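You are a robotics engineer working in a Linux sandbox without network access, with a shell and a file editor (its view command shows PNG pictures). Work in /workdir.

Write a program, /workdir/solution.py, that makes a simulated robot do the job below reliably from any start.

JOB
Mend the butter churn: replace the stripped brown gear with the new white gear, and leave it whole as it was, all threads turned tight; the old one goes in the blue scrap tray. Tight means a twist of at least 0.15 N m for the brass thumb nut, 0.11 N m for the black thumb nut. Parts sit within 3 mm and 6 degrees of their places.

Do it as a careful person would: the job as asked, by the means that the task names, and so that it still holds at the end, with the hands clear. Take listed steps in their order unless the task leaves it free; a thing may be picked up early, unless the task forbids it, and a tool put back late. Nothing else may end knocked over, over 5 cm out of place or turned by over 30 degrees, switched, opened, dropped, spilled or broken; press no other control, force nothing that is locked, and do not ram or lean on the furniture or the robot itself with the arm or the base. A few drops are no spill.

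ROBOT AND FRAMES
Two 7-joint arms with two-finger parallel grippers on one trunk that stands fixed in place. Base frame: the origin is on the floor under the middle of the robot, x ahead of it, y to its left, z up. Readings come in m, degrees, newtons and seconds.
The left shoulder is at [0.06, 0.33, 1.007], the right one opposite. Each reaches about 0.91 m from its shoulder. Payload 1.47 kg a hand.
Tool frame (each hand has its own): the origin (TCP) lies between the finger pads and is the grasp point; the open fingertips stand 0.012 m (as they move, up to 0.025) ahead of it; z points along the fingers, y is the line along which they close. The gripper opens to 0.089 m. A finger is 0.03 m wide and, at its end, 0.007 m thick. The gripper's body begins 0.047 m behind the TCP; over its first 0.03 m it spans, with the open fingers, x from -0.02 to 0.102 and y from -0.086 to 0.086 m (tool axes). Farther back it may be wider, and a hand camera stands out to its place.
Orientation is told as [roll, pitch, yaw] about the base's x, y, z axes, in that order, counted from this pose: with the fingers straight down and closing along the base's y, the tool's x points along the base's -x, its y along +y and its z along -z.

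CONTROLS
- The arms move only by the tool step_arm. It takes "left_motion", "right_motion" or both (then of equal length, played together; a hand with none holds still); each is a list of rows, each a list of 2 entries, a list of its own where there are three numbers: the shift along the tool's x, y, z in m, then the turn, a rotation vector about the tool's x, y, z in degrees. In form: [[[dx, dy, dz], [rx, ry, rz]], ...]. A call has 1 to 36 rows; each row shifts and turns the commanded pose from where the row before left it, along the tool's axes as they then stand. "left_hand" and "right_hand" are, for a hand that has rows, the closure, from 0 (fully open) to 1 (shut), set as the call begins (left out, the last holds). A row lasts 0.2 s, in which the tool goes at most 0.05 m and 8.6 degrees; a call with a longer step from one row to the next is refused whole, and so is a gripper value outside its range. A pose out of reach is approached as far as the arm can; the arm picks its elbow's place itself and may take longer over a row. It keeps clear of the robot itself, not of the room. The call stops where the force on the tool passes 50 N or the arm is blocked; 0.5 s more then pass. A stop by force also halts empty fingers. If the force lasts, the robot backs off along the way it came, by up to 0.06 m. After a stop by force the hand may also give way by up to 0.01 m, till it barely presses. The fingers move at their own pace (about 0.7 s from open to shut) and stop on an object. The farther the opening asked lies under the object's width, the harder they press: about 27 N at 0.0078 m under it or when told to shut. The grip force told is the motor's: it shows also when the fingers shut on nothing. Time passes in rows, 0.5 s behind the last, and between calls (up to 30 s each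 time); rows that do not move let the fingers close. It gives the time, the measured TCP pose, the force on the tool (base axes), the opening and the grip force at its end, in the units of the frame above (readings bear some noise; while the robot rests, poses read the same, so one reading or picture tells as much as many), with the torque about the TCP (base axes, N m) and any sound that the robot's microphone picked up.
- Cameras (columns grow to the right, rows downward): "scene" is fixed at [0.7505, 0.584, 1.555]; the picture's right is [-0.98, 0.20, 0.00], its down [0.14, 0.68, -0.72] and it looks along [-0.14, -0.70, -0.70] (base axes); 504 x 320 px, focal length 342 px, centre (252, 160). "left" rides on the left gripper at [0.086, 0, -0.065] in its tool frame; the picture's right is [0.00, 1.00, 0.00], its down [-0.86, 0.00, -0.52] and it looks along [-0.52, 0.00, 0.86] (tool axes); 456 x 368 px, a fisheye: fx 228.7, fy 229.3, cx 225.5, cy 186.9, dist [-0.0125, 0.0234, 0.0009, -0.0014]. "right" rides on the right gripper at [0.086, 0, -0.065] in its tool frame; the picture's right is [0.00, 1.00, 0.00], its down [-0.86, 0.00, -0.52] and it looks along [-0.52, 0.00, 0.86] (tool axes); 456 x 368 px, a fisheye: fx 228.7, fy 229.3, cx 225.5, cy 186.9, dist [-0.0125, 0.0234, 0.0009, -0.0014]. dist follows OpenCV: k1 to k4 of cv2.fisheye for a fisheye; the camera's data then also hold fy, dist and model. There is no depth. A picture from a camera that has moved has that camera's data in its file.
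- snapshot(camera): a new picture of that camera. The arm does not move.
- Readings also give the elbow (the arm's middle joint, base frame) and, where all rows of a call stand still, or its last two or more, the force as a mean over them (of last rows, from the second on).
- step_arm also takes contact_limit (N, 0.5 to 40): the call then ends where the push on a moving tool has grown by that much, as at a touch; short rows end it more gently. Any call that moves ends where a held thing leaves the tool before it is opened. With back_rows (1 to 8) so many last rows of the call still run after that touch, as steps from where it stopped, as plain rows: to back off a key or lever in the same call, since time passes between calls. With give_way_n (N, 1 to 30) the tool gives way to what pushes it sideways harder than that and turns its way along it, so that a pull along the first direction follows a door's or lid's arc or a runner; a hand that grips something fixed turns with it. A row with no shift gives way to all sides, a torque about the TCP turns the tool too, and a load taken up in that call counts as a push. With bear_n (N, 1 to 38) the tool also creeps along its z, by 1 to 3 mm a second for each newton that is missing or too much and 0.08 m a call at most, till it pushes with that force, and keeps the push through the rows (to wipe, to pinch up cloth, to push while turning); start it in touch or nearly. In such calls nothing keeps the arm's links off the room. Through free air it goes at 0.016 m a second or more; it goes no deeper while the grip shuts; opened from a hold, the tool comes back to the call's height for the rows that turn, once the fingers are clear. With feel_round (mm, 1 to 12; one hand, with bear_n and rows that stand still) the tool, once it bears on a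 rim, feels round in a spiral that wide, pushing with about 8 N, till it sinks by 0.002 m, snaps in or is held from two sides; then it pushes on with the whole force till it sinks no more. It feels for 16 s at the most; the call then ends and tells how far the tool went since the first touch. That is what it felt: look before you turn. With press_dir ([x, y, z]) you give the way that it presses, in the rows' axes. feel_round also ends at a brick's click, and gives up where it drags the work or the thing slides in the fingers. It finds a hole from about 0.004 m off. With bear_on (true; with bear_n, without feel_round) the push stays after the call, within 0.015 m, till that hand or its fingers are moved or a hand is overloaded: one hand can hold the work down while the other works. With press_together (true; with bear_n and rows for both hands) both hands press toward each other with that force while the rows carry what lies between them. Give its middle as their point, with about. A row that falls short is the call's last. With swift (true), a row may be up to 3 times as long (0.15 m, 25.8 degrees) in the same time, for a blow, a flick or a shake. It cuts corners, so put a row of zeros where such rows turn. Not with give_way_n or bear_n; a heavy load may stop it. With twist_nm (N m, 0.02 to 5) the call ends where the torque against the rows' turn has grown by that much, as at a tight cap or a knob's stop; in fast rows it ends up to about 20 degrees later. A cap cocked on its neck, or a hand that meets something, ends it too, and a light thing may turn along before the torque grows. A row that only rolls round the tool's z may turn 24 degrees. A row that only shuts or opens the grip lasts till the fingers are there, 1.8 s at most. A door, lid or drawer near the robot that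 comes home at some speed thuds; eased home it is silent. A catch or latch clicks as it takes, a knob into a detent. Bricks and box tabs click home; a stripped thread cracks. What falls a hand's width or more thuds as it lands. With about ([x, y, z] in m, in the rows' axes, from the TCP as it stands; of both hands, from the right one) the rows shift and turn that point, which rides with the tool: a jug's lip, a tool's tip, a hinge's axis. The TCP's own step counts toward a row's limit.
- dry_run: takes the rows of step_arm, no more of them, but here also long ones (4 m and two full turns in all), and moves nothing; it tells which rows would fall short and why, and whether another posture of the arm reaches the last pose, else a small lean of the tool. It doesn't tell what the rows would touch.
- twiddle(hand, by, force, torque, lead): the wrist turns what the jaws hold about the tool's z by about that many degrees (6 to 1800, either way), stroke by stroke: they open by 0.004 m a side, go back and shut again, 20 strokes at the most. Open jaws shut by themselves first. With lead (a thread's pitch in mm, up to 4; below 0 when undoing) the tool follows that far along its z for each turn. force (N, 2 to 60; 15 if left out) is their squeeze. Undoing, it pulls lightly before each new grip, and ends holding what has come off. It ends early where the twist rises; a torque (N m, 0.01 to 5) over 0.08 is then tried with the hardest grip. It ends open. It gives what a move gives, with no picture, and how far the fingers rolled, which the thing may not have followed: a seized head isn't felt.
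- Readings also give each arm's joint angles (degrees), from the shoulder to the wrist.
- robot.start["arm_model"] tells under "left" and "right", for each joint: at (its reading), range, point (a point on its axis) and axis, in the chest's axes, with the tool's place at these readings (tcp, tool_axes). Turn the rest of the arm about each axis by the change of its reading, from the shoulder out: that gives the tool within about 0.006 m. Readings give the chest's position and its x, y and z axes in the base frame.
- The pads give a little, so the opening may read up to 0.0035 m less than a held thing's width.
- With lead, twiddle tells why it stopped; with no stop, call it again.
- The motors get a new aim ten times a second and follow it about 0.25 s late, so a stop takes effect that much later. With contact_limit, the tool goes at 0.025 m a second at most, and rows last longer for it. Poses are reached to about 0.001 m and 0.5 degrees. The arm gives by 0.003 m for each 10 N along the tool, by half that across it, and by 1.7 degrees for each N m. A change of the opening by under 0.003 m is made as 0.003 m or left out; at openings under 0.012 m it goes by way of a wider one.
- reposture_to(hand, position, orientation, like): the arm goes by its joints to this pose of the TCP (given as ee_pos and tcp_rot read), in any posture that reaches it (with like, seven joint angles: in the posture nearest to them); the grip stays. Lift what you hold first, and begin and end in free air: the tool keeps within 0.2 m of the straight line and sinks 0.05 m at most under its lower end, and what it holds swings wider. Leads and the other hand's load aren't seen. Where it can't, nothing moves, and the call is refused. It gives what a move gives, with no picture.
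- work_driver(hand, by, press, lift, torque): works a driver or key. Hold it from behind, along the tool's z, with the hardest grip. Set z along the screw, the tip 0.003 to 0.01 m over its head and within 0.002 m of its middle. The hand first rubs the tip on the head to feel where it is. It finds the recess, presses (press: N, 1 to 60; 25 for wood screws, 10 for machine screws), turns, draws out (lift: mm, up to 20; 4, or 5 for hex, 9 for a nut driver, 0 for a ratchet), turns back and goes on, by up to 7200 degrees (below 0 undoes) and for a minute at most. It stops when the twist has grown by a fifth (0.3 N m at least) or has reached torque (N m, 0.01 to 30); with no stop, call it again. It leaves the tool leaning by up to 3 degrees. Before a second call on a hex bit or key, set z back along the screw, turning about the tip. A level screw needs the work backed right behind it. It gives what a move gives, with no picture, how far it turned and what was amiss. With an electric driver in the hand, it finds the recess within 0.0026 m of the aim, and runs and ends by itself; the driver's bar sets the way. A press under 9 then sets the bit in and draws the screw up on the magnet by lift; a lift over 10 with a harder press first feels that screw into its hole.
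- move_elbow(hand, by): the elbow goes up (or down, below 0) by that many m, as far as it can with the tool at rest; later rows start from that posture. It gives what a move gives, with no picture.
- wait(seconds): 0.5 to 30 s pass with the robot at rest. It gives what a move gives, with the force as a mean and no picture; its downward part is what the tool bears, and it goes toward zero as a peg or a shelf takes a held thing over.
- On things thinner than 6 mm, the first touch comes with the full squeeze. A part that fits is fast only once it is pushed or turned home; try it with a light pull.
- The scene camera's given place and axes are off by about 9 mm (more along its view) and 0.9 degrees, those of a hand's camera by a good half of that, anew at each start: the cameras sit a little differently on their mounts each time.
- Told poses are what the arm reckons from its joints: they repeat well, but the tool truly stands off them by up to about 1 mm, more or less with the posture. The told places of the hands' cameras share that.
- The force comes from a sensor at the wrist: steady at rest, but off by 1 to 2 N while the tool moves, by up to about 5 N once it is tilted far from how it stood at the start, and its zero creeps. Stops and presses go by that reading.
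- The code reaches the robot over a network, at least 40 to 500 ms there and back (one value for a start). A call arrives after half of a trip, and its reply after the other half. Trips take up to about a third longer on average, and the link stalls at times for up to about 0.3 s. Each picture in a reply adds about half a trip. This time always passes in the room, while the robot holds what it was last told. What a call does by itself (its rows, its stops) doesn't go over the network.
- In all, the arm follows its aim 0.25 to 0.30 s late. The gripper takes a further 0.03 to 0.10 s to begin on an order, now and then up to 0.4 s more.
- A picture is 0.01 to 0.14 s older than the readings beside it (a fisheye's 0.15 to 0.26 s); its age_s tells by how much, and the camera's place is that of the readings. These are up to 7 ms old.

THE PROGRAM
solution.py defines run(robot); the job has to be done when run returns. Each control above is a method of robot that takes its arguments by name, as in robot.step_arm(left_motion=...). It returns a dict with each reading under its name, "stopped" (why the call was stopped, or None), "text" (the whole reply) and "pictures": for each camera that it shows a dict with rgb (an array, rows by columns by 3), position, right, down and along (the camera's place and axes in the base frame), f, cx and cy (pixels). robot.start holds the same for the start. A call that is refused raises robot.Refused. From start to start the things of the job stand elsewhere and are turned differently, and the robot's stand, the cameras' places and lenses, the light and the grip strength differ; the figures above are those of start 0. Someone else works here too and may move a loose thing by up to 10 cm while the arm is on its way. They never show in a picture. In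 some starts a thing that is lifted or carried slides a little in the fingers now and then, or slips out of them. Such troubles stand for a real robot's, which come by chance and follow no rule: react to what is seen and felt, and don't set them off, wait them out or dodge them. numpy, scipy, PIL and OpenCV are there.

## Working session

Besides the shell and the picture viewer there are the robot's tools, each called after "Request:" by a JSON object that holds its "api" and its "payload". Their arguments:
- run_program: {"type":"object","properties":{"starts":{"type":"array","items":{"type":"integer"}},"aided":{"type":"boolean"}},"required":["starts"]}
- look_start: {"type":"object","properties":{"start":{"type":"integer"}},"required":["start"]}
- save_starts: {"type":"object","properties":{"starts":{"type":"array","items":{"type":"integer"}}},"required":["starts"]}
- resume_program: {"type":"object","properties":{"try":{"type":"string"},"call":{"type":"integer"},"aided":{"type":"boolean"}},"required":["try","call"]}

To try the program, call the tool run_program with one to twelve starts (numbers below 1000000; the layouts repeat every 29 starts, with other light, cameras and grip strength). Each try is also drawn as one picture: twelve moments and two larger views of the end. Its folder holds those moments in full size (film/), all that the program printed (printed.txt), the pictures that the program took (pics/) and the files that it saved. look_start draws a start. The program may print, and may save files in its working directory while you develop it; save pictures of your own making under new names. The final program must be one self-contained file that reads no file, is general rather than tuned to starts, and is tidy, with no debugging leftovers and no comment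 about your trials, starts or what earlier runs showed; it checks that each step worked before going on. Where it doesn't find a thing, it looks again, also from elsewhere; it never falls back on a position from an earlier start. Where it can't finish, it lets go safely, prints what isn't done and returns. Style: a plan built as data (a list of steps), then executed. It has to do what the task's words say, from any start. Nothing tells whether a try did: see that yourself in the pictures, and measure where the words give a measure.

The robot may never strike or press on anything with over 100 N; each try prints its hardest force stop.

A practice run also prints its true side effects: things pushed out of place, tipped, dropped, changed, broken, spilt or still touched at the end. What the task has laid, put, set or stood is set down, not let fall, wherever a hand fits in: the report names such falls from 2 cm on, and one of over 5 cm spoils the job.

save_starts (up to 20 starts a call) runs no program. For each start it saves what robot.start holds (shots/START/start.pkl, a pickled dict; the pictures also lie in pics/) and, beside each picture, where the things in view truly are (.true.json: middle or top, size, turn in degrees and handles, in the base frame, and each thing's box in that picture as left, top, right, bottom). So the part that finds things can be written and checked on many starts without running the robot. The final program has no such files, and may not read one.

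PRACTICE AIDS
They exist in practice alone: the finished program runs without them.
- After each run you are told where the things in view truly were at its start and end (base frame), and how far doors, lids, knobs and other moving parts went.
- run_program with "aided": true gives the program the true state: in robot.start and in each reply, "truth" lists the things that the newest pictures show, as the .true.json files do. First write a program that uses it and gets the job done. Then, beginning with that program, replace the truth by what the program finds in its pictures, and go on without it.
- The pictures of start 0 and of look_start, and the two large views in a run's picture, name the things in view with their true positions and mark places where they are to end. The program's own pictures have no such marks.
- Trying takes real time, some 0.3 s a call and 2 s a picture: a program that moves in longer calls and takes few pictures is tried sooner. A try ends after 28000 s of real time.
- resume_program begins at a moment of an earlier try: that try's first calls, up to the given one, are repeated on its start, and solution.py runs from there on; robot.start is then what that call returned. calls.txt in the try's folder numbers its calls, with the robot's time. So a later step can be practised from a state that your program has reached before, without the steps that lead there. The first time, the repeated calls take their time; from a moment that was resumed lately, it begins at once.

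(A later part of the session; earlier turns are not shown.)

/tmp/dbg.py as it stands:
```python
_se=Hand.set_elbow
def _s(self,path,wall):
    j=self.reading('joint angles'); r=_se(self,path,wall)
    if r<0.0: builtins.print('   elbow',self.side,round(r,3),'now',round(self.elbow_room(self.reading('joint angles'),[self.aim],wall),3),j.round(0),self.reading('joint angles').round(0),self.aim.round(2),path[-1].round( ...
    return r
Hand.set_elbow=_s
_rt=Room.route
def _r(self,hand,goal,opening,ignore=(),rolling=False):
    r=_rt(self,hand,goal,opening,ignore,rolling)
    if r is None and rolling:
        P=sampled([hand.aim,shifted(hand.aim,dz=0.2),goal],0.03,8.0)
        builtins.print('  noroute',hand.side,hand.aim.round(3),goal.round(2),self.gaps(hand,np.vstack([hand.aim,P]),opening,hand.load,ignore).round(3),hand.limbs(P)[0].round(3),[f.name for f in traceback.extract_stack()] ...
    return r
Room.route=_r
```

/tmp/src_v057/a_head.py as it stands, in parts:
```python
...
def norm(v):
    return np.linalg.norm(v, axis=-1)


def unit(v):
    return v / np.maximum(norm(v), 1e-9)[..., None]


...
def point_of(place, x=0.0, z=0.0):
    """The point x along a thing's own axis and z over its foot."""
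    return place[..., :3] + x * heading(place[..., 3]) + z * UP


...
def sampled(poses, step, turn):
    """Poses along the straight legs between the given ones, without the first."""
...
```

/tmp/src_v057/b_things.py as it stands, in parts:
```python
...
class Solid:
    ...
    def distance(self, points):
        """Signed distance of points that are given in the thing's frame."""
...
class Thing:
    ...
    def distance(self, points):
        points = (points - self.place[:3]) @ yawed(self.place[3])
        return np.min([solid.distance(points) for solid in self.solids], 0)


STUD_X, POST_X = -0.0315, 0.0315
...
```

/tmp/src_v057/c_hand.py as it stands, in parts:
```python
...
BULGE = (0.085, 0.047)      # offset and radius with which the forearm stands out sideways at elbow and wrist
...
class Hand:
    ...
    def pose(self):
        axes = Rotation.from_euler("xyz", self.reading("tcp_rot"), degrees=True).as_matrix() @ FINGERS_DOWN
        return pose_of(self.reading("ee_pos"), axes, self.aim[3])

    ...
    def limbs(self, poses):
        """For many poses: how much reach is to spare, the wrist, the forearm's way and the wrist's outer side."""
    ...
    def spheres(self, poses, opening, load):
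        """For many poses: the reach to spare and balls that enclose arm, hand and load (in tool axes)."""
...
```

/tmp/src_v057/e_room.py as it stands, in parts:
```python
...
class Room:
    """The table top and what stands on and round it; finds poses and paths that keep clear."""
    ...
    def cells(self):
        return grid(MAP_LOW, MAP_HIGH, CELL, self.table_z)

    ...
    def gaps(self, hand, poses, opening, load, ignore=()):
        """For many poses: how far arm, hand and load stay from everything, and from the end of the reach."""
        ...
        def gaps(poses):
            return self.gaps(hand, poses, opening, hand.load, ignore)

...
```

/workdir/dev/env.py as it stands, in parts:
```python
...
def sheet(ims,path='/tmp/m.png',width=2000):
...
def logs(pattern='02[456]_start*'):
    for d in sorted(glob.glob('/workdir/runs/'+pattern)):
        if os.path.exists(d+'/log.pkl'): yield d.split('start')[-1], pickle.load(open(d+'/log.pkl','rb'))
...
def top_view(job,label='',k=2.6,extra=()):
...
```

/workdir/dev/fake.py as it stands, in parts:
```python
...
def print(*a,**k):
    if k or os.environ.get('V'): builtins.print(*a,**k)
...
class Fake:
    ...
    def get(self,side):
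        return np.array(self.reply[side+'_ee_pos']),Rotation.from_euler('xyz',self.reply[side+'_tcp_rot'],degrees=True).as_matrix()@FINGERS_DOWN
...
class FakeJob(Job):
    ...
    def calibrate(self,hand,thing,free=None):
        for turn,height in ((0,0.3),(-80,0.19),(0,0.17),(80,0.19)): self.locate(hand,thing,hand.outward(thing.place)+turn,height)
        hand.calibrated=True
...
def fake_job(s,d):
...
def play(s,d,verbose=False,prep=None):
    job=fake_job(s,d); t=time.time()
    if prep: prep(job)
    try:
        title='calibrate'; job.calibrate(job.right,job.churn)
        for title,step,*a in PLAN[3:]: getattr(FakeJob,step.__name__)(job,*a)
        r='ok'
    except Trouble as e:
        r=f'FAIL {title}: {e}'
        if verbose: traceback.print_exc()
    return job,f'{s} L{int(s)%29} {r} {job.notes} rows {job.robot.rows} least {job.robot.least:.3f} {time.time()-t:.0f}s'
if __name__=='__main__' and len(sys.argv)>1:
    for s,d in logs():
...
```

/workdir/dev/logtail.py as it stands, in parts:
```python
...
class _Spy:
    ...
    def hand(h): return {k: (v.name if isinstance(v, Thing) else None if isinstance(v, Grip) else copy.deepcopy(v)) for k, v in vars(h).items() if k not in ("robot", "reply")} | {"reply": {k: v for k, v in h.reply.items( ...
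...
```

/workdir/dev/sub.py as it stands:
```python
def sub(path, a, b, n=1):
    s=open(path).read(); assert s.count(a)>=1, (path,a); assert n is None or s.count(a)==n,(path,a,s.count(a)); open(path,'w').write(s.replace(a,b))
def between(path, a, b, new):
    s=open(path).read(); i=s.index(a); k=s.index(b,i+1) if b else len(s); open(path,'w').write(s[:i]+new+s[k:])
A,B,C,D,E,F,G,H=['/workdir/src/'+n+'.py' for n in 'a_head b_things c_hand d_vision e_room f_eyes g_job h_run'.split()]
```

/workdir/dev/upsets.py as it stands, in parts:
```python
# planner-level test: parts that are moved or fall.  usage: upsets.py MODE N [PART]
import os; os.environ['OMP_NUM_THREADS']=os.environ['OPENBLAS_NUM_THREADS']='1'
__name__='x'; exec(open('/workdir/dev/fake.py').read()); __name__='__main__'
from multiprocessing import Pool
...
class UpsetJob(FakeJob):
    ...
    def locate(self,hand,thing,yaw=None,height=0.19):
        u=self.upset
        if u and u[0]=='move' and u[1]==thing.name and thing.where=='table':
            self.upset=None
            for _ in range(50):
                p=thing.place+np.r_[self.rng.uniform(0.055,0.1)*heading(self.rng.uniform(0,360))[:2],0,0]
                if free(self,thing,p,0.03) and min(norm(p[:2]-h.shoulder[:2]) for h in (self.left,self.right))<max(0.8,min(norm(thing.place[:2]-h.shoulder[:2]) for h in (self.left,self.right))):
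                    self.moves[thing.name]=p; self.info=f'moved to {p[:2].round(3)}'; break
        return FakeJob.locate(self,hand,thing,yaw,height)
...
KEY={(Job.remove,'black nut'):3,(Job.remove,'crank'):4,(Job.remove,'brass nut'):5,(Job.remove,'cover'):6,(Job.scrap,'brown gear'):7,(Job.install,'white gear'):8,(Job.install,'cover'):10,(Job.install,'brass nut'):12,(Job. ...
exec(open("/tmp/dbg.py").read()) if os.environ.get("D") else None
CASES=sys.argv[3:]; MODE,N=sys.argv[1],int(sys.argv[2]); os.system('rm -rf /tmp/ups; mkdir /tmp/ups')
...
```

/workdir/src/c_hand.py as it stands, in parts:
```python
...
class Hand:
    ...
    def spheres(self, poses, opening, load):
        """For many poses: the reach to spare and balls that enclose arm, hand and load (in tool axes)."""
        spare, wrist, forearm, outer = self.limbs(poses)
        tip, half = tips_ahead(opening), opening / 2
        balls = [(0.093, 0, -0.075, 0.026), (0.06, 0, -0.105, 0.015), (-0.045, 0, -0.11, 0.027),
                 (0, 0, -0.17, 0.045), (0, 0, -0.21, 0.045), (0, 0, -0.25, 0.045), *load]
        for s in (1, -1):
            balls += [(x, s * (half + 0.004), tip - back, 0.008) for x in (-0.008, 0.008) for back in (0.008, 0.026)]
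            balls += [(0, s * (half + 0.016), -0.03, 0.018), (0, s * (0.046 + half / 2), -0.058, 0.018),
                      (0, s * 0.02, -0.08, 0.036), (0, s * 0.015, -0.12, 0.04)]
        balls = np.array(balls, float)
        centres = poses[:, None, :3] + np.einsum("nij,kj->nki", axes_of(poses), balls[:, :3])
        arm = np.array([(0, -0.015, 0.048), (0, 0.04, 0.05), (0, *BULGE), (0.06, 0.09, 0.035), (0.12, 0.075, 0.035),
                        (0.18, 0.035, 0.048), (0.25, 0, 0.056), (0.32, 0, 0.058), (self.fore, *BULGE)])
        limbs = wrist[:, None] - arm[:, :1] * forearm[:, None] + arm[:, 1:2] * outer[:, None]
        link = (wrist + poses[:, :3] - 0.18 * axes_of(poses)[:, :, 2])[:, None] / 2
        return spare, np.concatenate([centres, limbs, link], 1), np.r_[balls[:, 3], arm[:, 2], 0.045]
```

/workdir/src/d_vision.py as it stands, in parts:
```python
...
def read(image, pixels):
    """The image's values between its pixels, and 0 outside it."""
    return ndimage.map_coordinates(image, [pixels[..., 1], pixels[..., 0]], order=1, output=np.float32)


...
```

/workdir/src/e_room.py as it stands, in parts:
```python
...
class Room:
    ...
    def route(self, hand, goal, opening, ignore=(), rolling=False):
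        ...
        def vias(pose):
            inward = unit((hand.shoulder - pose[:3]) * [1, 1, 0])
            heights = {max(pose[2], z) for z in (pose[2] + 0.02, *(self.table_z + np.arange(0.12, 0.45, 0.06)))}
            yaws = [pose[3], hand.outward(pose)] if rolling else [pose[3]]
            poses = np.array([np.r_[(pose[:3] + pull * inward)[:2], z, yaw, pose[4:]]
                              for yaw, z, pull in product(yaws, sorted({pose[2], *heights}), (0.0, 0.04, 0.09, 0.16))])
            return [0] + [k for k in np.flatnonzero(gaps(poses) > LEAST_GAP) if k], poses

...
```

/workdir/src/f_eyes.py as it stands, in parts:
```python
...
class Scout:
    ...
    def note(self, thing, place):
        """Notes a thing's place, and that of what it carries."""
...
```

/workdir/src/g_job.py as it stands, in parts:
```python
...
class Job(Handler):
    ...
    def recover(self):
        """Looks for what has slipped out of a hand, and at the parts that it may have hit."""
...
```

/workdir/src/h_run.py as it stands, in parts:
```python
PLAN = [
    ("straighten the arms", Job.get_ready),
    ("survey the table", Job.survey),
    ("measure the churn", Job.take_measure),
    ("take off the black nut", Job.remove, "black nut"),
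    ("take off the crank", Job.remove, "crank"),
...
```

```bash
cd /workdir && cat > dev/walls.py <<'E'
import os; os.environ['OMP_NUM_THREADS']=os.environ['OPENBLAS_NUM_THREADS']='1'
__name__='x'; exec(open('/workdir/dev/fake.py').read()); __name__='__main__'
from multiprocessing import Pool
cv2.setNumThreads(1)
L=list(logs()); W={s:fake_job(s,d).room.wall for s,d in L}
builtins.print(sorted((round(float(w),3),s) for s,w in W.items())[::-1][:12], 'shoulder',fake_job(*L[0]).right.shoulder)
def one(a):
    s,d,dy=a
    def prep(job):
        r=job.room; r.wall+=dy; off=r.cells()[...,1]-r.wall+0.005
        r.inland=np.minimum(r.inland,np.maximum(off,0)); r.open=np.minimum(r.open,off)
    return f'{dy} '+play(s,d,False,prep)[1].replace("'","")
T=[(s,d,dy) for s,d in sorted(L,key=lambda a:-W[a[0]])[:5] for dy in (0.005,0.015,0.03)]
with Pool(2) as P:
    for r in P.map(one,T,1): builtins.print(r[:100],'..',r[-30:])
E
python3 dev/walls.py; python3 - <<'E'
exec(open('/workdir/dev/sub.py').read())
sub(C,"(0.25, 0, 0.056), (0.32, 0, 0.058), (self.fore, *BULGE)])","(0.25, 0, 0.056), (0.32, 0, 0.058)])")
E
python3 dev/walls.py
```

```text
[(-0.48, '49'), (-0.49, '35'), (-0.495, '53'), (-0.495, '37'), (-0.495, '30'), (-0.505, '39'), (-0.505, '33'), (-0.54, '52'), (-0.54, '44'), (-0.545, '38'), (-0.55, '47'), (-0.555, '46')] shoulder [ 0.06   -0.3302  1.007 ]
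0.005 49 L20 FAIL put the brown gear in the tray: the right hand has no clear way [Er46>30, Er30>13] .. 30>13] rows 395 least 0.007 6s
0.015 49 L20 FAIL take off the cover: there is no room for the cover [Er46>25, Er25>3] rows 324 leas .. r25>3] rows 324 least 0.007 6s
0.03 49 L20 FAIL put the brown gear in the tray: the brown gear cant be brought where it has to go [ .. 17>5] rows 343 least 0.007 10s
0.005 35 L6 ok [Er19>4, Er4>-11, Er8>24, brown:l45/30, El-1>-20, white:l0/30, Er14>1, Er1>-13, Er-27 .. 0>6] rows 1138 least 0.017 11s
0.015 35 L6 FAIL put the brown gear in the tray: the right hand has no clear way [Er19>-1, Er-1>-21] .. 1>-21] rows 399 least 0.014 6s
0.03 35 L6 FAIL put the brown gear in the tray: the right hand has no clear way [Er24>2, Er-5>-19, E .. 9>-33] rows 397 least 0.014 6s
0.005 30 L1 ok [Er44>22, Er-0>10, brown:l0/30, white:l16/30, Er25>12, Er-6>7] rows 1052 least 0.013  .. 6>7] rows 1052 least 0.013 11s
0.015 30 L1 ok [Er21>0, Er25>12, Er5>23, brown:l0/30, white:l16/30, Er15>-2, Er30>18, Er18>5, Er-16> .. 2>12] rows 991 least 0.021 11s
0.03 30 L1 FAIL put the brown gear in the tray: the right hand has no clear way [Er9>-6, Er5>-18] ro .. 5>-18] rows 389 least 0.020 9s
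0.005 37 L8 ok [Er46>23, Er11>25, brown:l8/30, white:l8/30, Er32>16, Er-4>18] rows 1099 least 0.014  .. >18] rows 1099 least 0.014 10s
0.015 37 L8 FAIL put the brown gear in the tray: the right hand has no clear way [Er46>23] rows 412  .. 46>23] rows 412 least 0.022 6s
0.03 37 L8 FAIL put the brown gear in the tray: the right hand has no clear way [Er46>25, Er25>3] ro .. r25>3] rows 408 least 0.018 6s
0.005 53 L24 ok [Er36>18, Er-1>9, brown:l16/17, white:l31/30, Er24>12] rows 1056 least 0.022 17s .. >12] rows 1056 least 0.022 17s
0.015 53 L24 ok [Er36>18, Er-1>19, brown:l16/17, white:l31/30, Er32>19, Er19>6, Er7>23] rows 1058 le .. >23] rows 1058 least 0.016 18s
0.03 53 L24 FAIL put the brown gear in the tray: the right hand has no clear way [Er51>35] rows 420  .. 51>35] rows 420 least 0.016 8s
[(-0.48, '49'), (-0.49, '35'), (-0.495, '53'), (-0.495, '37'), (-0.495, '30'), (-0.505, '39'), (-0.505, '33'), (-0.54, '52'), (-0.54, '44'), (-0.545, '38'), (-0.55, '47'), (-0.555, '46')] shoulder [ 0.06   -0.3302  1.007 ]
0.005 49 L20 ok [Er46>30, Er30>13, Er-3>8, brown:l24/18, white:l24/30, white:r0/9, Er11>-5, Er-14>5, .. >23] rows 1057 least 0.007 15s
0.015 49 L20 ok [Er46>25, Er25>3, Er-16>-2, Er-2>12, brown:l24/18, white:l24/30, Er19>-0, white:r0/9 .. >20] rows 1069 least 0.007 16s
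0.03 49 L20 FAIL take off the cover: there is no room for the cover [Er12>-4, Er30>7, Er7>-15] rows  .. 7>-15] rows 323 least 0.007 7s
0.005 35 L6 ok [Er19>4, Er4>-11, Er8>24, brown:l45/30, El-1>-20, white:l0/30, Er15>1, Er1>-13, Er-27 .. 0>7] rows 1138 least 0.017 12s
0.015 35 L6 ok [Er19>-1, Er-1>-21, Er3>17, Er17>31, brown:l45/30, El-1>-20, white:l0/30, Er18>9, Er1 .. >13] rows 1070 least 0.014 11s
0.03 35 L6 FAIL fit the white gear: the right hand has no clear way [Er24>2, Er-6>-19, Er-19>-33, Er .. >-135] rows 608 least 0.017 9s
0.005 30 L1 ok [Er44>22, Er-0>10, brown:l0/30, white:l16/30, Er25>12, Er-6>7] rows 1052 least 0.013  .. 6>7] rows 1052 least 0.013 12s
0.015 30 L1 ok [Er21>0, Er25>12, Er6>23, brown:l0/30, white:l16/30, Er15>-2, Er30>17, Er17>5, Er-16> .. 2>12] rows 991 least 0.021 11s
0.03 30 L1 ok [Er9>-6, Er5>-18, Er-2>13, Er13>29, brown:l0/29, white:l16/30, Er16>8, Er12>-1, Er-1>- .. >18] rows 1001 least 0.010 14s
0.005 37 L8 ok [Er46>23, Er11>25, brown:l8/30, white:l8/30, Er32>16, Er-4>18] rows 1099 least 0.014  .. >18] rows 1099 least 0.014 10s
0.015 37 L8 ok [Er46>23, Er10>25, brown:l8/30, white:l8/30, Er19>-0, Er-7>17] rows 1106 least 0.020  .. >17] rows 1106 least 0.020 10s
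0.03 37 L8 ok [Er46>25, Er25>3, Er-11>-29, Er-29>-46, brown:l8/30, white:l8/30, Er-121>-108, Er-57>- .. -68] rows 1107 least 0.018 10s
0.005 53 L24 ok [Er36>18, Er-1>9, brown:l16/17, white:l31/30, Er24>12] rows 1056 least 0.022 18s .. >12] rows 1056 least 0.022 18s
0.015 53 L24 ok [Er36>18, Er-1>19, brown:l16/17, white:l31/30, Er37>23, Er23>8, Er9>25] rows 1056 le .. >25] rows 1056 least 0.016 18s
0.03 53 L24 ok [Er51>35, Er19>10, Er-10>3, Er3>15, brown:l16/17, white:l31/30, Er32>14, Er14>-4, Er- .. >28] rows 1056 least 0.016 18s
```

```bash
cd /workdir && cat > /tmp/t2.py <<'E'
__name__='x'; exec(open('/workdir/dev/fake.py').read())
ims=[]
for s,d in logs():
    j=fake_job(s,d); c,g,t=(j.things[n].place for n in ('churn','white gear','tray')); r=j.room
    R=j.right.shoulder[:2]; Lf=j.left.shoulder[:2]
    post=point_of(c,POST_X)
    builtins.print(int(s)%29,'churn',c[[0,1,3]].round(2),'post reach %.3f'%norm(post[:2]-R),'inl %.2f open %.2f'%(r.read(r.inland,c[None])[0],r.read(r.open,c[None])[0]),'| gear',g[:2].round(2),'jar gap %.3f'%j.churn.distance(g[:3]+[0,0,.02]),'reach %.2f'%min(norm(g[:2]-R),norm(g[:2]-Lf)),'open %.2f'%r.read(r.open,g[None])[0],'| tray',t[:2].round(2),'reach %.2f'%norm(t[:2]-Lf),'open %.2f'%r.read(r.open,t[None])[0],'wall %.2f'%r.wall)
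E
python3 /tmp/t2.py
```

```text
1 churn [   0.7   -0.2 -106. ] post reach 0.640 inl 0.14 open 0.30 | gear [0.8 0.1] jar gap 0.235 reach 0.77 open 0.22 | tray [0.67 0.28] reach 0.62 open 0.21 wall -0.49
2 churn [   0.72   -0.35 -142.  ] post reach 0.632 inl 0.19 open 0.23 | gear [ 0.89 -0.11] jar gap 0.217 reach 0.86 open 0.08 | tray [0.64 0.11] reach 0.62 open 0.17 wall -0.70
3 churn [  0.62  -0.15 -67.  ] post reach 0.587 inl 0.09 open 0.30 | gear [ 0.75 -0.14] jar gap 0.075 reach 0.72 open 0.17 | tray [0.81 0.21] reach 0.76 open 0.19 wall -0.58
4 churn [  0.67  -0.25 -89.  ] post reach 0.611 inl 0.15 open 0.23 | gear [0.8 0. ] jar gap 0.218 reach 0.81 open 0.09 | tray [0.71 0.3 ] reach 0.65 open 0.17 wall -0.50
5 churn [   0.67   -0.22 -127.  ] post reach 0.595 inl 0.10 open 0.27 | gear [ 0.85 -0.25] jar gap 0.115 reach 0.79 open 0.10 | tray [0.74 0.19] reach 0.69 open 0.14 wall -0.65
6 churn [  0.7   -0.23 -87.  ] post reach 0.646 inl 0.18 open 0.21 | gear [0.68 0.09] jar gap 0.236 reach 0.66 open 0.20 | tray [0.75 0.4 ] reach 0.70 open 0.08 wall -0.49
7 churn [  0.69  -0.24 -72.  ] post reach 0.645 inl 0.13 open 0.27 | gear [ 0.87 -0.08] jar gap 0.173 reach 0.85 open 0.09 | tray [0.68 0.19] reach 0.64 open 0.20 wall -0.59
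8 churn [  0.66  -0.13 -49.  ] post reach 0.647 inl 0.14 open 0.33 | gear [0.77 0.09] jar gap 0.177 reach 0.75 open 0.19 | tray [0.77 0.22] reach 0.72 open 0.21 wall -0.49
9 churn [   0.68   -0.23 -102.  ] post reach 0.620 inl 0.11 open 0.19 | gear [0.78 0.1 ] jar gap 0.257 reach 0.76 open 0.10 | tray [0.71 0.28] reach 0.65 open 0.15 wall -0.54
10 churn [  0.67  -0.15 -84.  ] post reach 0.634 inl 0.15 open 0.27 | gear [0.61 0.15] jar gap 0.219 reach 0.58 open 0.33 | tray [0.82 0.27] reach 0.76 open 0.21 wall -0.50
11 churn [  0.61  -0.13 -87.  ] post reach 0.572 inl 0.09 open 0.18 | gear [ 0.73 -0.2 ] jar gap 0.073 reach 0.68 open 0.08 | tray [0.6 0.2] reach 0.56 open 0.20 wall -0.59
12 churn [  0.69  -0.35 -98.  ] post reach 0.630 inl 0.16 open 0.16 | gear [0.72 0.01] jar gap 0.268 reach 0.73 open 0.22 | tray [0.76 0.19] reach 0.72 open 0.13 wall -0.65
13 churn [  0.67  -0.08 -73.  ] post reach 0.657 inl 0.14 open 0.23 | gear [ 0.62 -0.21] jar gap 0.067 reach 0.58 open 0.26 | tray [0.81 0.17] reach 0.77 open 0.11 wall -0.69
14 churn [   0.67   -0.19 -134.  ] post reach 0.600 inl 0.15 open 0.22 | gear [ 0.59 -0.39] jar gap 0.150 reach 0.53 open 0.25 | tray [0.63 0.1 ] reach 0.61 open 0.23 wall -0.63
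15 churn [  0.65  -0.17 -76.  ] post reach 0.613 inl 0.13 open 0.17 | gear [0.67 0.09] jar gap 0.196 reach 0.65 open 0.23 | tray [0.65 0.21] reach 0.60 open 0.25 wall -0.54
16 churn [   0.68   -0.15 -102.  ] post reach 0.633 inl 0.16 open 0.24 | gear [ 0.75 -0.27] jar gap 0.065 reach 0.69 open 0.17 | tray [0.62 0.08] reach 0.62 open 0.19 wall -0.70
17 churn [   0.72   -0.2  -102.  ] post reach 0.658 inl 0.15 open 0.28 | gear [ 0.85 -0.11] jar gap 0.091 reach 0.82 open 0.15 | tray [0.72 0.31] reach 0.66 open 0.10 wall -0.55
18 churn [  0.7   -0.23 -83.  ] post reach 0.643 inl 0.18 open 0.20 | gear [ 0.66 -0.01] jar gap 0.162 reach 0.68 open 0.26 | tray [0.64 0.26] reach 0.58 open 0.17 wall -0.55
19 churn [  0.68  -0.28 -99.  ] post reach 0.612 inl 0.15 open 0.29 | gear [0.81 0.04] jar gap 0.254 reach 0.80 open 0.15 | tray [0.65 0.16] reach 0.62 open 0.22 wall -0.59
20 churn [  0.69  -0.13 -87.  ] post reach 0.655 inl 0.13 open 0.20 | gear [0.78 0.14] jar gap 0.211 reach 0.74 open 0.09 | tray [0.7  0.36] reach 0.64 open 0.12 wall -0.48
21 churn [  0.69  -0.17 -60.  ] post reach 0.655 inl 0.17 open 0.20 | gear [ 0.67 -0.33] jar gap 0.085 reach 0.61 open 0.22 | tray [0.68 0.16] reach 0.64 open 0.12 wall -0.70
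22 churn [   0.67   -0.06 -113.  ] post reach 0.641 inl 0.14 open 0.25 | gear [ 0.74 -0.22] jar gap 0.105 reach 0.69 open 0.22 | tray [0.61 0.22] reach 0.56 open 0.16 wall -0.60
23 churn [  0.65  -0.13 -61.  ] post reach 0.629 inl 0.13 open 0.25 | gear [ 0.8  -0.01] jar gap 0.133 reach 0.81 open 0.09 | tray [0.74 0.27] reach 0.68 open 0.18 wall -0.54
24 churn [   0.66   -0.05 -110.  ] post reach 0.643 inl 0.10 open 0.29 | gear [0.85 0.1 ] jar gap 0.171 reach 0.82 open 0.13 | tray [0.66 0.24] reach 0.61 open 0.26 wall -0.49
25 churn [  0.63  -0.17 -95.  ] post reach 0.578 inl 0.11 open 0.33 | gear [0.74 0.02] jar gap 0.159 reach 0.75 open 0.22 | tray [0.78 0.28] reach 0.72 open 0.08 wall -0.60
26 churn [   0.72   -0.25 -101.  ] post reach 0.654 inl 0.20 open 0.26 | gear [ 0.74 -0.05] jar gap 0.144 reach 0.74 open 0.22 | tray [0.69 0.22] reach 0.64 open 0.15 wall -0.60
27 churn [   0.66   -0.23 -102.  ] post reach 0.599 inl 0.14 open 0.32 | gear [ 0.71 -0.42] jar gap 0.123 reach 0.65 open 0.22 | tray [0.65 0.17] reach 0.61 open 0.08 wall -0.70
28 churn [   0.63   -0.15 -111.  ] post reach 0.579 inl 0.11 open 0.37 | gear [ 0.79 -0.17] jar gap 0.105 reach 0.75 open 0.21 | tray [0.65 0.21] reach 0.60 open 0.12 wall -0.65
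0 churn [   0.62   -0.22 -106.  ] post reach 0.555 inl 0.09 open 0.33 | gear [0.84 0.02] jar gap 0.255 reach 0.84 open 0.20 | tray [0.62 0.16] reach 0.58 open 0.18 wall -0.64
```

```bash
cd /workdir && cat > dev/synth.py <<'E'
# planner test on made-up layouts.  usage: synth.py FROM TO | synth.py - SEED...
import os; os.environ['OMP_NUM_THREADS']=os.environ['OPENBLAS_NUM_THREADS']='1'
__name__='x'; exec(open('/workdir/dev/fake.py').read()); __name__='__main__'
from multiprocessing import Pool
cv2.setNumThreads(1)
L=list(logs())
def layout(job,rng):
    r=job.room; R,Lf=job.right.shoulder[:2],job.left.shoulder[:2]; U=rng.uniform; rd=lambda f,p: r.read(f,p[None])[0]
    while True:
        c=np.array([U(.6,.73),U(-.36,-.05),.74,U(-145,-45)]); g=np.array([U(.58,.9),U(-.43,.16),.74,0]); t=np.array([U(.6,.83),U(.07,.41),.74,U(0,180)])
        job.note(job.churn,c)
        if (norm(point_of(c,POST_X)[:2]-R)<.667 and rd(r.inland,c)>.085 and rd(r.open,c)>.155 and c[1]-r.wall>.24
            and job.churn.distance(g[:3]+[0,0,.02])>.06 and job.churn.distance(g[:3]+[0,0,.16])>.05 and min(norm(g[:2]-R),norm(g[:2]-Lf))<.87 and rd(r.open,g)>.075 and rd(r.inland,g)>.05 and g[1]-r.wall>.2
            and norm(g[:2]-t[:2])>.12 and rd(r.open,t)>.075 and rd(r.inland,t)>.07 and norm(t[:2]-c[:2])>.24 and norm(t[:2]-Lf)<.78): break
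    job.tray.place=t; job.things['white gear'].place=g
def one(seed):
    rng=np.random.default_rng(seed); s,d=L[seed%29]; job=fake_job(s,d); layout(job,rng); t0=time.time(); errs=[]; first=top_view(job,str(seed))
    job.calibrate(job.right,job.churn); ok=True
    for title,step,*a in PLAN[3:]:
        for _ in range(4):
            try: job.recover(); getattr(FakeJob,step.__name__)(job,*a); break
            except Trouble as e:
                errs.append(f'{title}: {e}')
                if os.environ.get('W'): builtins.print('   ',seed,e,'>'.join(f.name for f in traceback.extract_tb(e.__traceback__)[1:] if f.name!='go'))
        else: ok=False; break
    if errs: cv2.imwrite(f'/tmp/syn/{seed}.png',top_view(job,f'{seed} {title if not ok else "ok"}'))
    return ok,bool(errs),f"{seed} {'ok' if ok else 'FAIL'} {errs[:1]} {errs[1:][-1:]} {[n for n in job.notes if n[0]!='E']} least {job.robot.least:.3f} {time.time()-t0:.0f}s".replace("'","")
exec(open("/tmp/dbg.py").read()) if os.environ.get("D") else None
seeds=list(map(int,sys.argv[2:])) if sys.argv[1]=='-' else range(int(sys.argv[1]),int(sys.argv[2])); os.system('rm -rf /tmp/syn; mkdir /tmp/syn')
with Pool(2) as P: R=P.map(one,seeds,1)
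open('/tmp/syn.txt','w').write('\n'.join(r[2] for r in R))
for r in R:
    if r[1] or sys.argv[1]=='-': builtins.print(r[2])
builtins.print(sum(not r[0] for r in R),'failed,',sum(r[1] for r in R),'with trouble, of',len(R))
ims=[cv2.imread(f) for f in sorted(glob.glob('/tmp/syn/*.png'))]
if ims: sheet(ims[:12],'/tmp/syn.png',1960)
E
time python3 dev/synth.py 0 100 | cut -c1-300
```

```text
81 FAIL [take off the cover: there is no room for the cover] [take off the cover: there is no room for the cover] [] least 0.012 16s
84 FAIL [put the brown gear in the tray: the left hand has no clear way] [put the brown gear in the tray: the left hand has no clear way] [] least 0.075 7s
2 failed, 2 with trouble, of 100
real	7m11.911s
user	14m7.578s
sys	0m2.830s
```

View /tmp/syn.png

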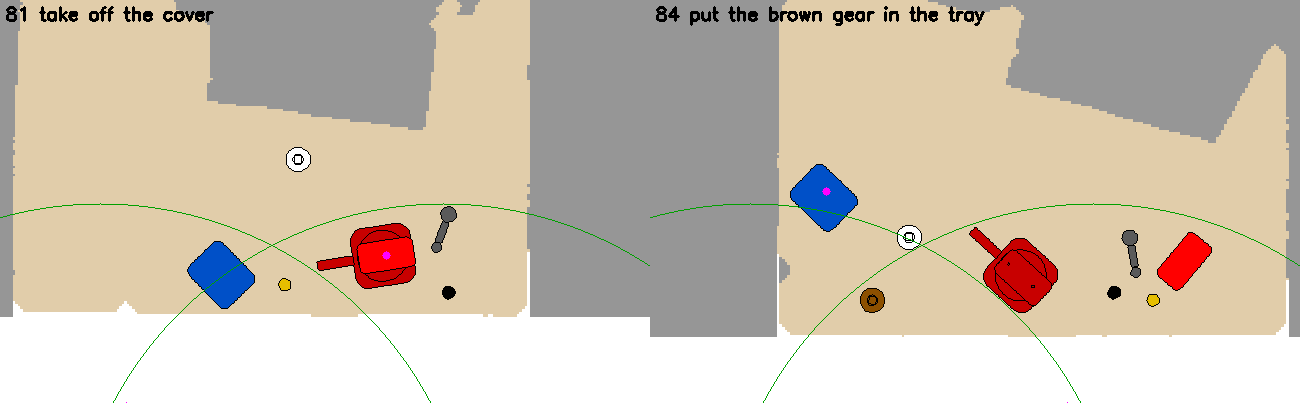

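```bash
cd /workdir && grep -c churn /tmp/syn.txt; grep churn /tmp/syn.txt | cut -c1-200; D=1 W=1 python3 dev/synth.py - 84 | cut -c1-500 | uniq | head
```

```text
5
0 ok [] [] [brown:l0/30, churn[-0.04  0.    0.  ], white:r31/13, churn[ 0.04 -0.    0.  ]] least 0.016 14s
45 ok [] [] [brown:l38/30, churn[ 0.   -0.05  0.  ], white:r24+/25, churn[-0.0001  0.05    0.    ]] least 0.020 9s
62 ok [] [] [brown:l8/30, churn[ 0.   -0.05  0.  ], white:r45+/30, churn[0.     0.0499 0.    ]] least 0.020 9s
74 ok [] [] [brown:r16/30, churn[  0.   0. -30.], white:r45/26, white:r0/12, churn[ 0. -0. 30.]] least 0.013 13s
77 ok [] [] [brown:l31/14, churn[ 0.   -0.05  0.  ], white:r16/11, churn[-0.0001  0.05    0.    ]] least 0.007 14s
  noroute left [ 0.803  0.182  0.881 66.603 11.819 -2.254] [  0.72   0.18   0.9  214.05   0.    -0.  ] [ 0.016  0.011 -0.007 -0.03  -0.056 -0.085 -0.117 -0.152 -0.137 -0.123 -0.108 -0.094 -0.08  -0.066 -0.053 -0.039 -0.026 -0.013 -0.001 -0.001 -0.008 -0.009 -0.009 -0.005  0.003  0.008  0.016] [ 0.004 -0.002 -0.01  -0.019 -0.028 -0.039 -0.051 -0.046 -0.041 -0.036 -0.031 -0.027 -0.022 -0.018 -0.013 -0.009 -0.004 -0.     0.004  0.008  0.012  0.015  0.019  0.022  0.026  0.029] ['calibrate', 'locate'
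    84 the left hand has no clear way scrap>pick>pick>calibrate>locate
  noroute left [ 0.803  0.182  0.881 66.603 11.819 -2.254] [  0.72   0.18   0.9  214.05   0.    -0.  ] [ 0.016  0.012 -0.007 -0.03  -0.055 -0.085 -0.117 -0.152 -0.137 -0.122 -0.108 -0.094 -0.08  -0.066 -0.052 -0.039 -0.026 -0.013 -0.001 -0.001 -0.008 -0.009 -0.009 -0.005  0.003  0.008  0.016] [ 0.004 -0.002 -0.01  -0.018 -0.028 -0.039 -0.051 -0.046 -0.041 -0.036 -0.031 -0.027 -0.022 -0.017 -0.013 -0.009 -0.004 -0.     0.004  0.008  0.012  0.015  0.019  0.022  0.026  0.029] ['calibrate', 'locate'
    84 the left hand has no clear way scrap>pick>pick>calibrate>locate
  noroute left [ 0.804  0.182  0.881 66.603 11.819 -2.254] [  0.72   0.18   0.9  214.05   0.    -0.  ] [ 0.016  0.011 -0.007 -0.03  -0.056 -0.085 -0.117 -0.152 -0.137 -0.123 -0.108 -0.094 -0.08  -0.066 -0.053 -0.039 -0.026 -0.014 -0.001 -0.001 -0.008 -0.01  -0.009 -0.005  0.003  0.008  0.016] [ 0.004 -0.002 -0.01  -0.019 -0.028 -0.039 -0.051 -0.046 -0.041 -0.036 -0.031 -0.027 -0.022 -0.018 -0.013 -0.009 -0.005 -0.     0.004  0.008  0.012  0.015  0.019  0.022  0.026  0.029] ['calibrate', 'locate'
    84 the left hand has no clear way scrap>pick>pick>calibrate>locate
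  noroute left [ 0.803  0.182  0.881 66.603 11.819 -2.254] [  0.72   0.18   0.9  214.05   0.    -0.  ] [ 0.016  0.012 -0.007 -0.03  -0.055 -0.085 -0.117 -0.152 -0.137 -0.122 -0.108 -0.094 -0.08  -0.066 -0.052 -0.039 -0.026 -0.013 -0.001 -0.001 -0.008 -0.01  -0.009 -0.005  0.003  0.008  0.016] [ 0.004 -0.002 -0.01  -0.018 -0.028 -0.039 -0.051 -0.046 -0.041 -0.036 -0.031 -0.027 -0.022 -0.017 -0.013 -0.009 -0.004 -0.     0.004  0.008  0.012  0.015  0.019  0.022  0.026  0.029] ['calibrate', 'locate'
    84 the left hand has no clear way scrap>pick>pick>calibrate>locate
84 FAIL [put the brown gear in the tray: the left hand has no clear way] [put the brown gear in the tray: the left hand has no clear way] [] least 0.075 6s
1 failed, 1 with trouble, of 1
```

```bash
cd /workdir && cat > /tmp/dbg.py <<'E'
_rt=Room.route
def _r(self,hand,goal,opening,ignore=(),rolling=False):
    r=_rt(self,hand,goal,opening,ignore,rolling)
    if r is None and rolling:
        a=hand.aim; inw=lambda p: np.r_[unit((hand.shoulder-p[:3])*[1,1,0]),0,0,0]
        for pull in (0.04,0.09,0.16):
            P=sampled([a,a+pull*inw(a),goal+pull*inw(goal),goal],0.02,8.0)
            builtins.print('  noroute',pull,self.gaps(hand,np.vstack([hand.aim,P]),opening,hand.load,ignore).round(3),hand.limbs(P)[0].round(3))
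        raise SystemExit
    return r
Room.route=_r
E
sed -i 's/^with Pool(2) as P: R=P.map(one,seeds,1)/R=list(map(one,seeds)) if len(seeds)==1 else Pool(2).map(one,seeds,1)/' dev/synth.py; D=1 W=1 python3 dev/synth.py - 84 | cut -c1-700 | uniq | head
```

```text
  noroute 0.04 [ 0.016  0.009 -0.006 -0.01  -0.011 -0.011 -0.008 -0.002  0.006  0.013  0.013  0.012  0.005 -0.005 -0.016 -0.02  -0.011 -0.004  0.005  0.01   0.013 -0.     0.01   0.02   0.016] [0.029 0.048 0.05  0.051 0.052 0.053 0.054 0.055 0.056 0.057 0.058 0.059 0.06  0.061 0.062 0.063 0.064 0.065 0.066 0.067 0.068 0.055 0.042 0.029]
  noroute 0.09 [ 0.016  0.011 -0.003 -0.011 -0.014 -0.005 -0.001  0.003  0.003  0.004  0.006  0.008  0.001 -0.006 -0.012 -0.01  -0.006 -0.001 -0.003 -0.004 -0.004 -0.003 -0.    -0.009 -0.012 -0.016 -0.01   0.003
  0.017  0.016] [0.027 0.044 0.062 0.08  0.098 0.099 0.1   0.101 0.102 0.103 0.104 0.105 0.106 0.107 0.108 0.109 0.11  0.111 0.112 0.113 0.114 0.115 0.116 0.117 0.099 0.082 0.064 0.047 0.029]
  noroute 0.16 [ 0.016  0.009 -0.006 -0.012 -0.011 -0.     0.    -0.004 -0.007 -0.009 -0.01  -0.01  -0.008 -0.003  0.004  0.011  0.004 -0.002 -0.008 -0.012 -0.018 -0.022 -0.011 -0.007  0.004  0.01  -0.001 -0.011
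 -0.007 -0.003 -0.004 -0.013 -0.016 -0.01   0.003  0.017  0.016] [0.029 0.048 0.068 0.088 0.107 0.127 0.147 0.166 0.167 0.168 0.169 0.171 0.172 0.173 0.173 0.174 0.175 0.176 0.177 0.178 0.179 0.18  0.181 0.181 0.182 0.183 0.184 0.167 0.15  0.133 0.116 0.098 0.081
 0.064 0.046 0.029]
```

```bash
cd /workdir && cat > /tmp/dbg.py <<'E'
_rt=Room.route
def _r(self,hand,goal,opening,ignore=(),rolling=False):
    r=_rt(self,hand,goal,opening,ignore,rolling)
    if r is None and rolling:
        a=hand.aim; inw=lambda p: np.r_[unit((hand.shoulder-p[:3])*[1,1,0]),0,0,0]
        for pull,z in ((0.09,0.92),(0.16,0.92),(0.16,0.98)):
            b,c=a+pull*inw(a),goal+pull*inw(goal); b[2]=c[2]=z
            P=sampled([a,b,c,goal],0.02,12.0); g=self.gaps(hand,P,opening,hand.load,ignore)
            sp,ce,ra=hand.spheres(P,opening,hand.load); k=np.argmin(g); h=ce[k,:,2]-self.table_z
            G=np.maximum(0.94*self.read(self.open,ce[k]-0.35*h[:,None]*[1.0,0,0]),h-0.3)-ra; i=np.argmin(G)
            builtins.print('  noroute',pull,z,g.round(3),sp[k].round(3),i-len(ra),G[i].round(3),ce[k,i].round(3))
        raise SystemExit
    return r
Room.route=_r
E
D=1 W=1 python3 dev/synth.py - 84 | cut -c1-700 | uniq | head
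```

```text
  noroute 0.09 0.92 [ 0.009 -0.006 -0.011 -0.008  0.003  0.004  0.003  0.005  0.008 -0.001 -0.006 -0.003 -0.    -0.004 -0.004 -0.003 -0.003 -0.007 -0.015 -0.012  0.001  0.016  0.016] 0.094 -31 -0.015 [0.73  0.244 0.99 ]
  noroute 0.16 0.92 [ 0.01  -0.004 -0.011 -0.011 -0.001  0.003 -0.001 -0.004 -0.007 -0.009 -0.008  0.001  0.012  0.009 -0.001 -0.009 -0.016 -0.011 -0.003  0.012  0.004 -0.011 -0.007 -0.003 -0.001 -0.01  -0.016 -0.011
  0.002  0.017  0.016] 0.169 -12 -0.016 [0.619 0.276 0.979]
  noroute 0.16 0.98 [ 0.01  -0.004 -0.01  -0.01   0.001  0.005  0.002  0.003  0.013  0.021  0.021  0.02   0.019  0.019  0.009 -0.001 -0.009 -0.008  0.001  0.014  0.02   0.004 -0.011 -0.008 -0.004 -0.001  0.002 -0.008
 -0.014 -0.01   0.002  0.017  0.016] 0.082 -31 -0.014 [0.738 0.242 1.005]
```

```bash
cd /workdir && python3 - <<'E'
exec(open('/workdir/dev/sub.py').read())
sub(E,"inward = unit((hand.shoulder - pose[:3]) * [1, 1, 0])","inward = unit(((hand.chest if rolling else hand.shoulder) - pose[:3]) * [1, 1, 0])")
sub('/workdir/dev/synth.py',"and norm(t[:2]-Lf)<.78): break","and norm(t[:2]-Lf)<.78 and (seed<100 or .69<t[1]-r.wall<.91)): break")
sub('/workdir/dev/synth.py',"def layout(job,rng):","def layout(job,rng,seed):")
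sub('/workdir/dev/synth.py',"layout(job,rng);","layout(job,rng,seed);")
E
W=1 python3 dev/synth.py - 84 | cut -c1-300; (python3 dev/synth.py 100 360 > /tmp/syn_out.txt 2>&1 &) ; sleep 560; cat /tmp/syn_out.txt
```

```text
84 ok [] [] [brown:l38/30, white:r8/30] least 0.065 8s
0 failed, 0 with trouble, of 1
```

```bash
sleep 570; cat /tmp/syn_out.txt | cut -c1-300; ls /tmp/syn
```

```text
193 FAIL [take off the cover: there is no room for the cover] [take off the cover: there is no room for the cover] [] least 0.007 5s
261 FAIL [take off the cover: there is no room for the cover] [take off the cover: there is no room for the cover] [] least 0.022 7s
284 FAIL [put the brown gear in the tray: the left hand has no clear way] [put the brown gear in the tray: the left hand has no clear way] [] least 0.014 8s
298 FAIL [fit the white gear: the right hand has no clear way] [fit the white gear: the right hand has no clear way] [brown:r24/30, white:r31/30] least -0.012 16s
339 FAIL ["put the brown gear in the tray: the left hand cant get a view of the tray"] ["put the brown gear in the tray: the left hand cant get a view of the tray"] [] least 0.026 5s
5 failed, 5 with trouble, of 260
193.png
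261.png
284.png
298.png
339.png
```

View /tmp/syn.png

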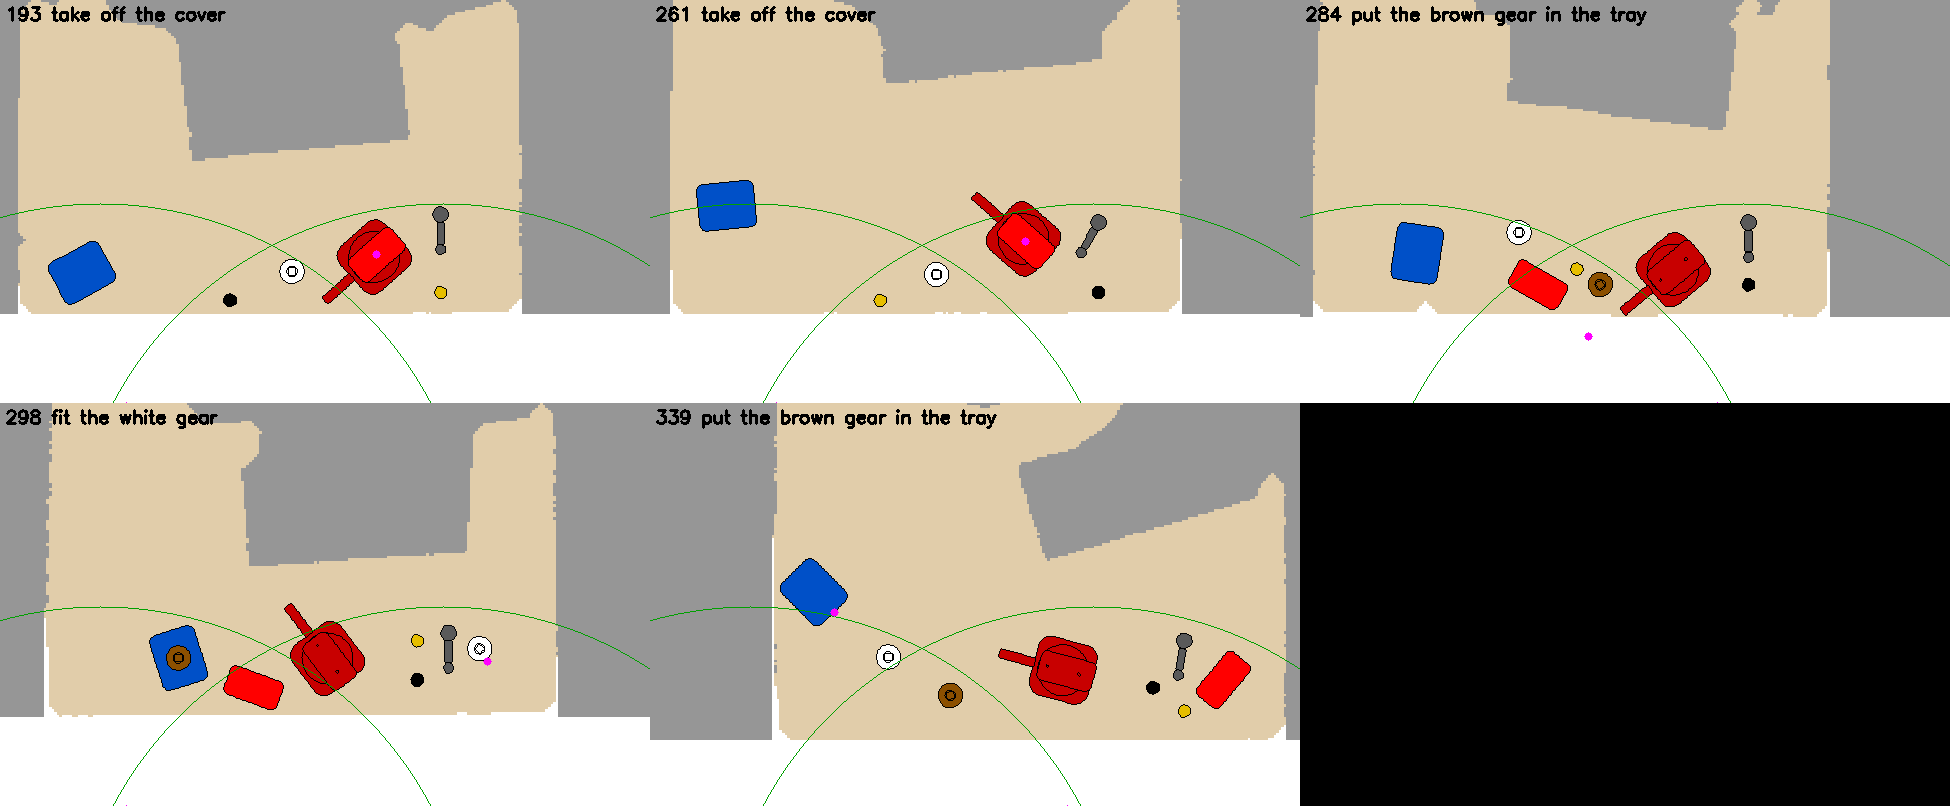

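```bash
cd /workdir && cat /tmp/syn_out.txt | cut -c1-200; cp /tmp/syn.png /tmp/syn_a.png; cp /tmp/syn.txt /tmp/syn_a.txt; grep -o "least [-0-9.]*" /tmp/syn.txt | awk '{print $2}' | sort -n | head -12 | tr '\n' ' '; grep -c churn /tmp/syn.txt; diff <(python3 -c "print(open('solution.py').read())") <(python3 -c "print(open('dev/keep/clean_v057.py').read())") && echo "solution.py is the validated clean build"
```

```text
193 FAIL [take off the cover: there is no room for the cover] [take off the cover: there is no room for the cover] [] least 0.007 5s
261 FAIL [take off the cover: there is no room for the cover] [take off the cover: there is no room for the cover] [] least 0.022 7s
284 FAIL [put the brown gear in the tray: the left hand has no clear way] [put the brown gear in the tray: the left hand has no clear way] [] least 0.014 8s
298 FAIL [fit the white gear: the right hand has no clear way] [fit the white gear: the right hand has no clear way] [brown:r24/30, white:r31/30] least -0.012 16s
339 FAIL ["put the brown gear in the tray: the left hand cant get a view of the tray"] ["put the brown gear in the tray: the left hand cant get a view of the tray"] [] least 0.026 5s
5 failed, 5 with trouble, of 260
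-0.012 0.004 0.004 0.005 0.005 0.005 0.005 0.006 0.006 0.007 0.007 0.007 13
solution.py is the validated clean build
```

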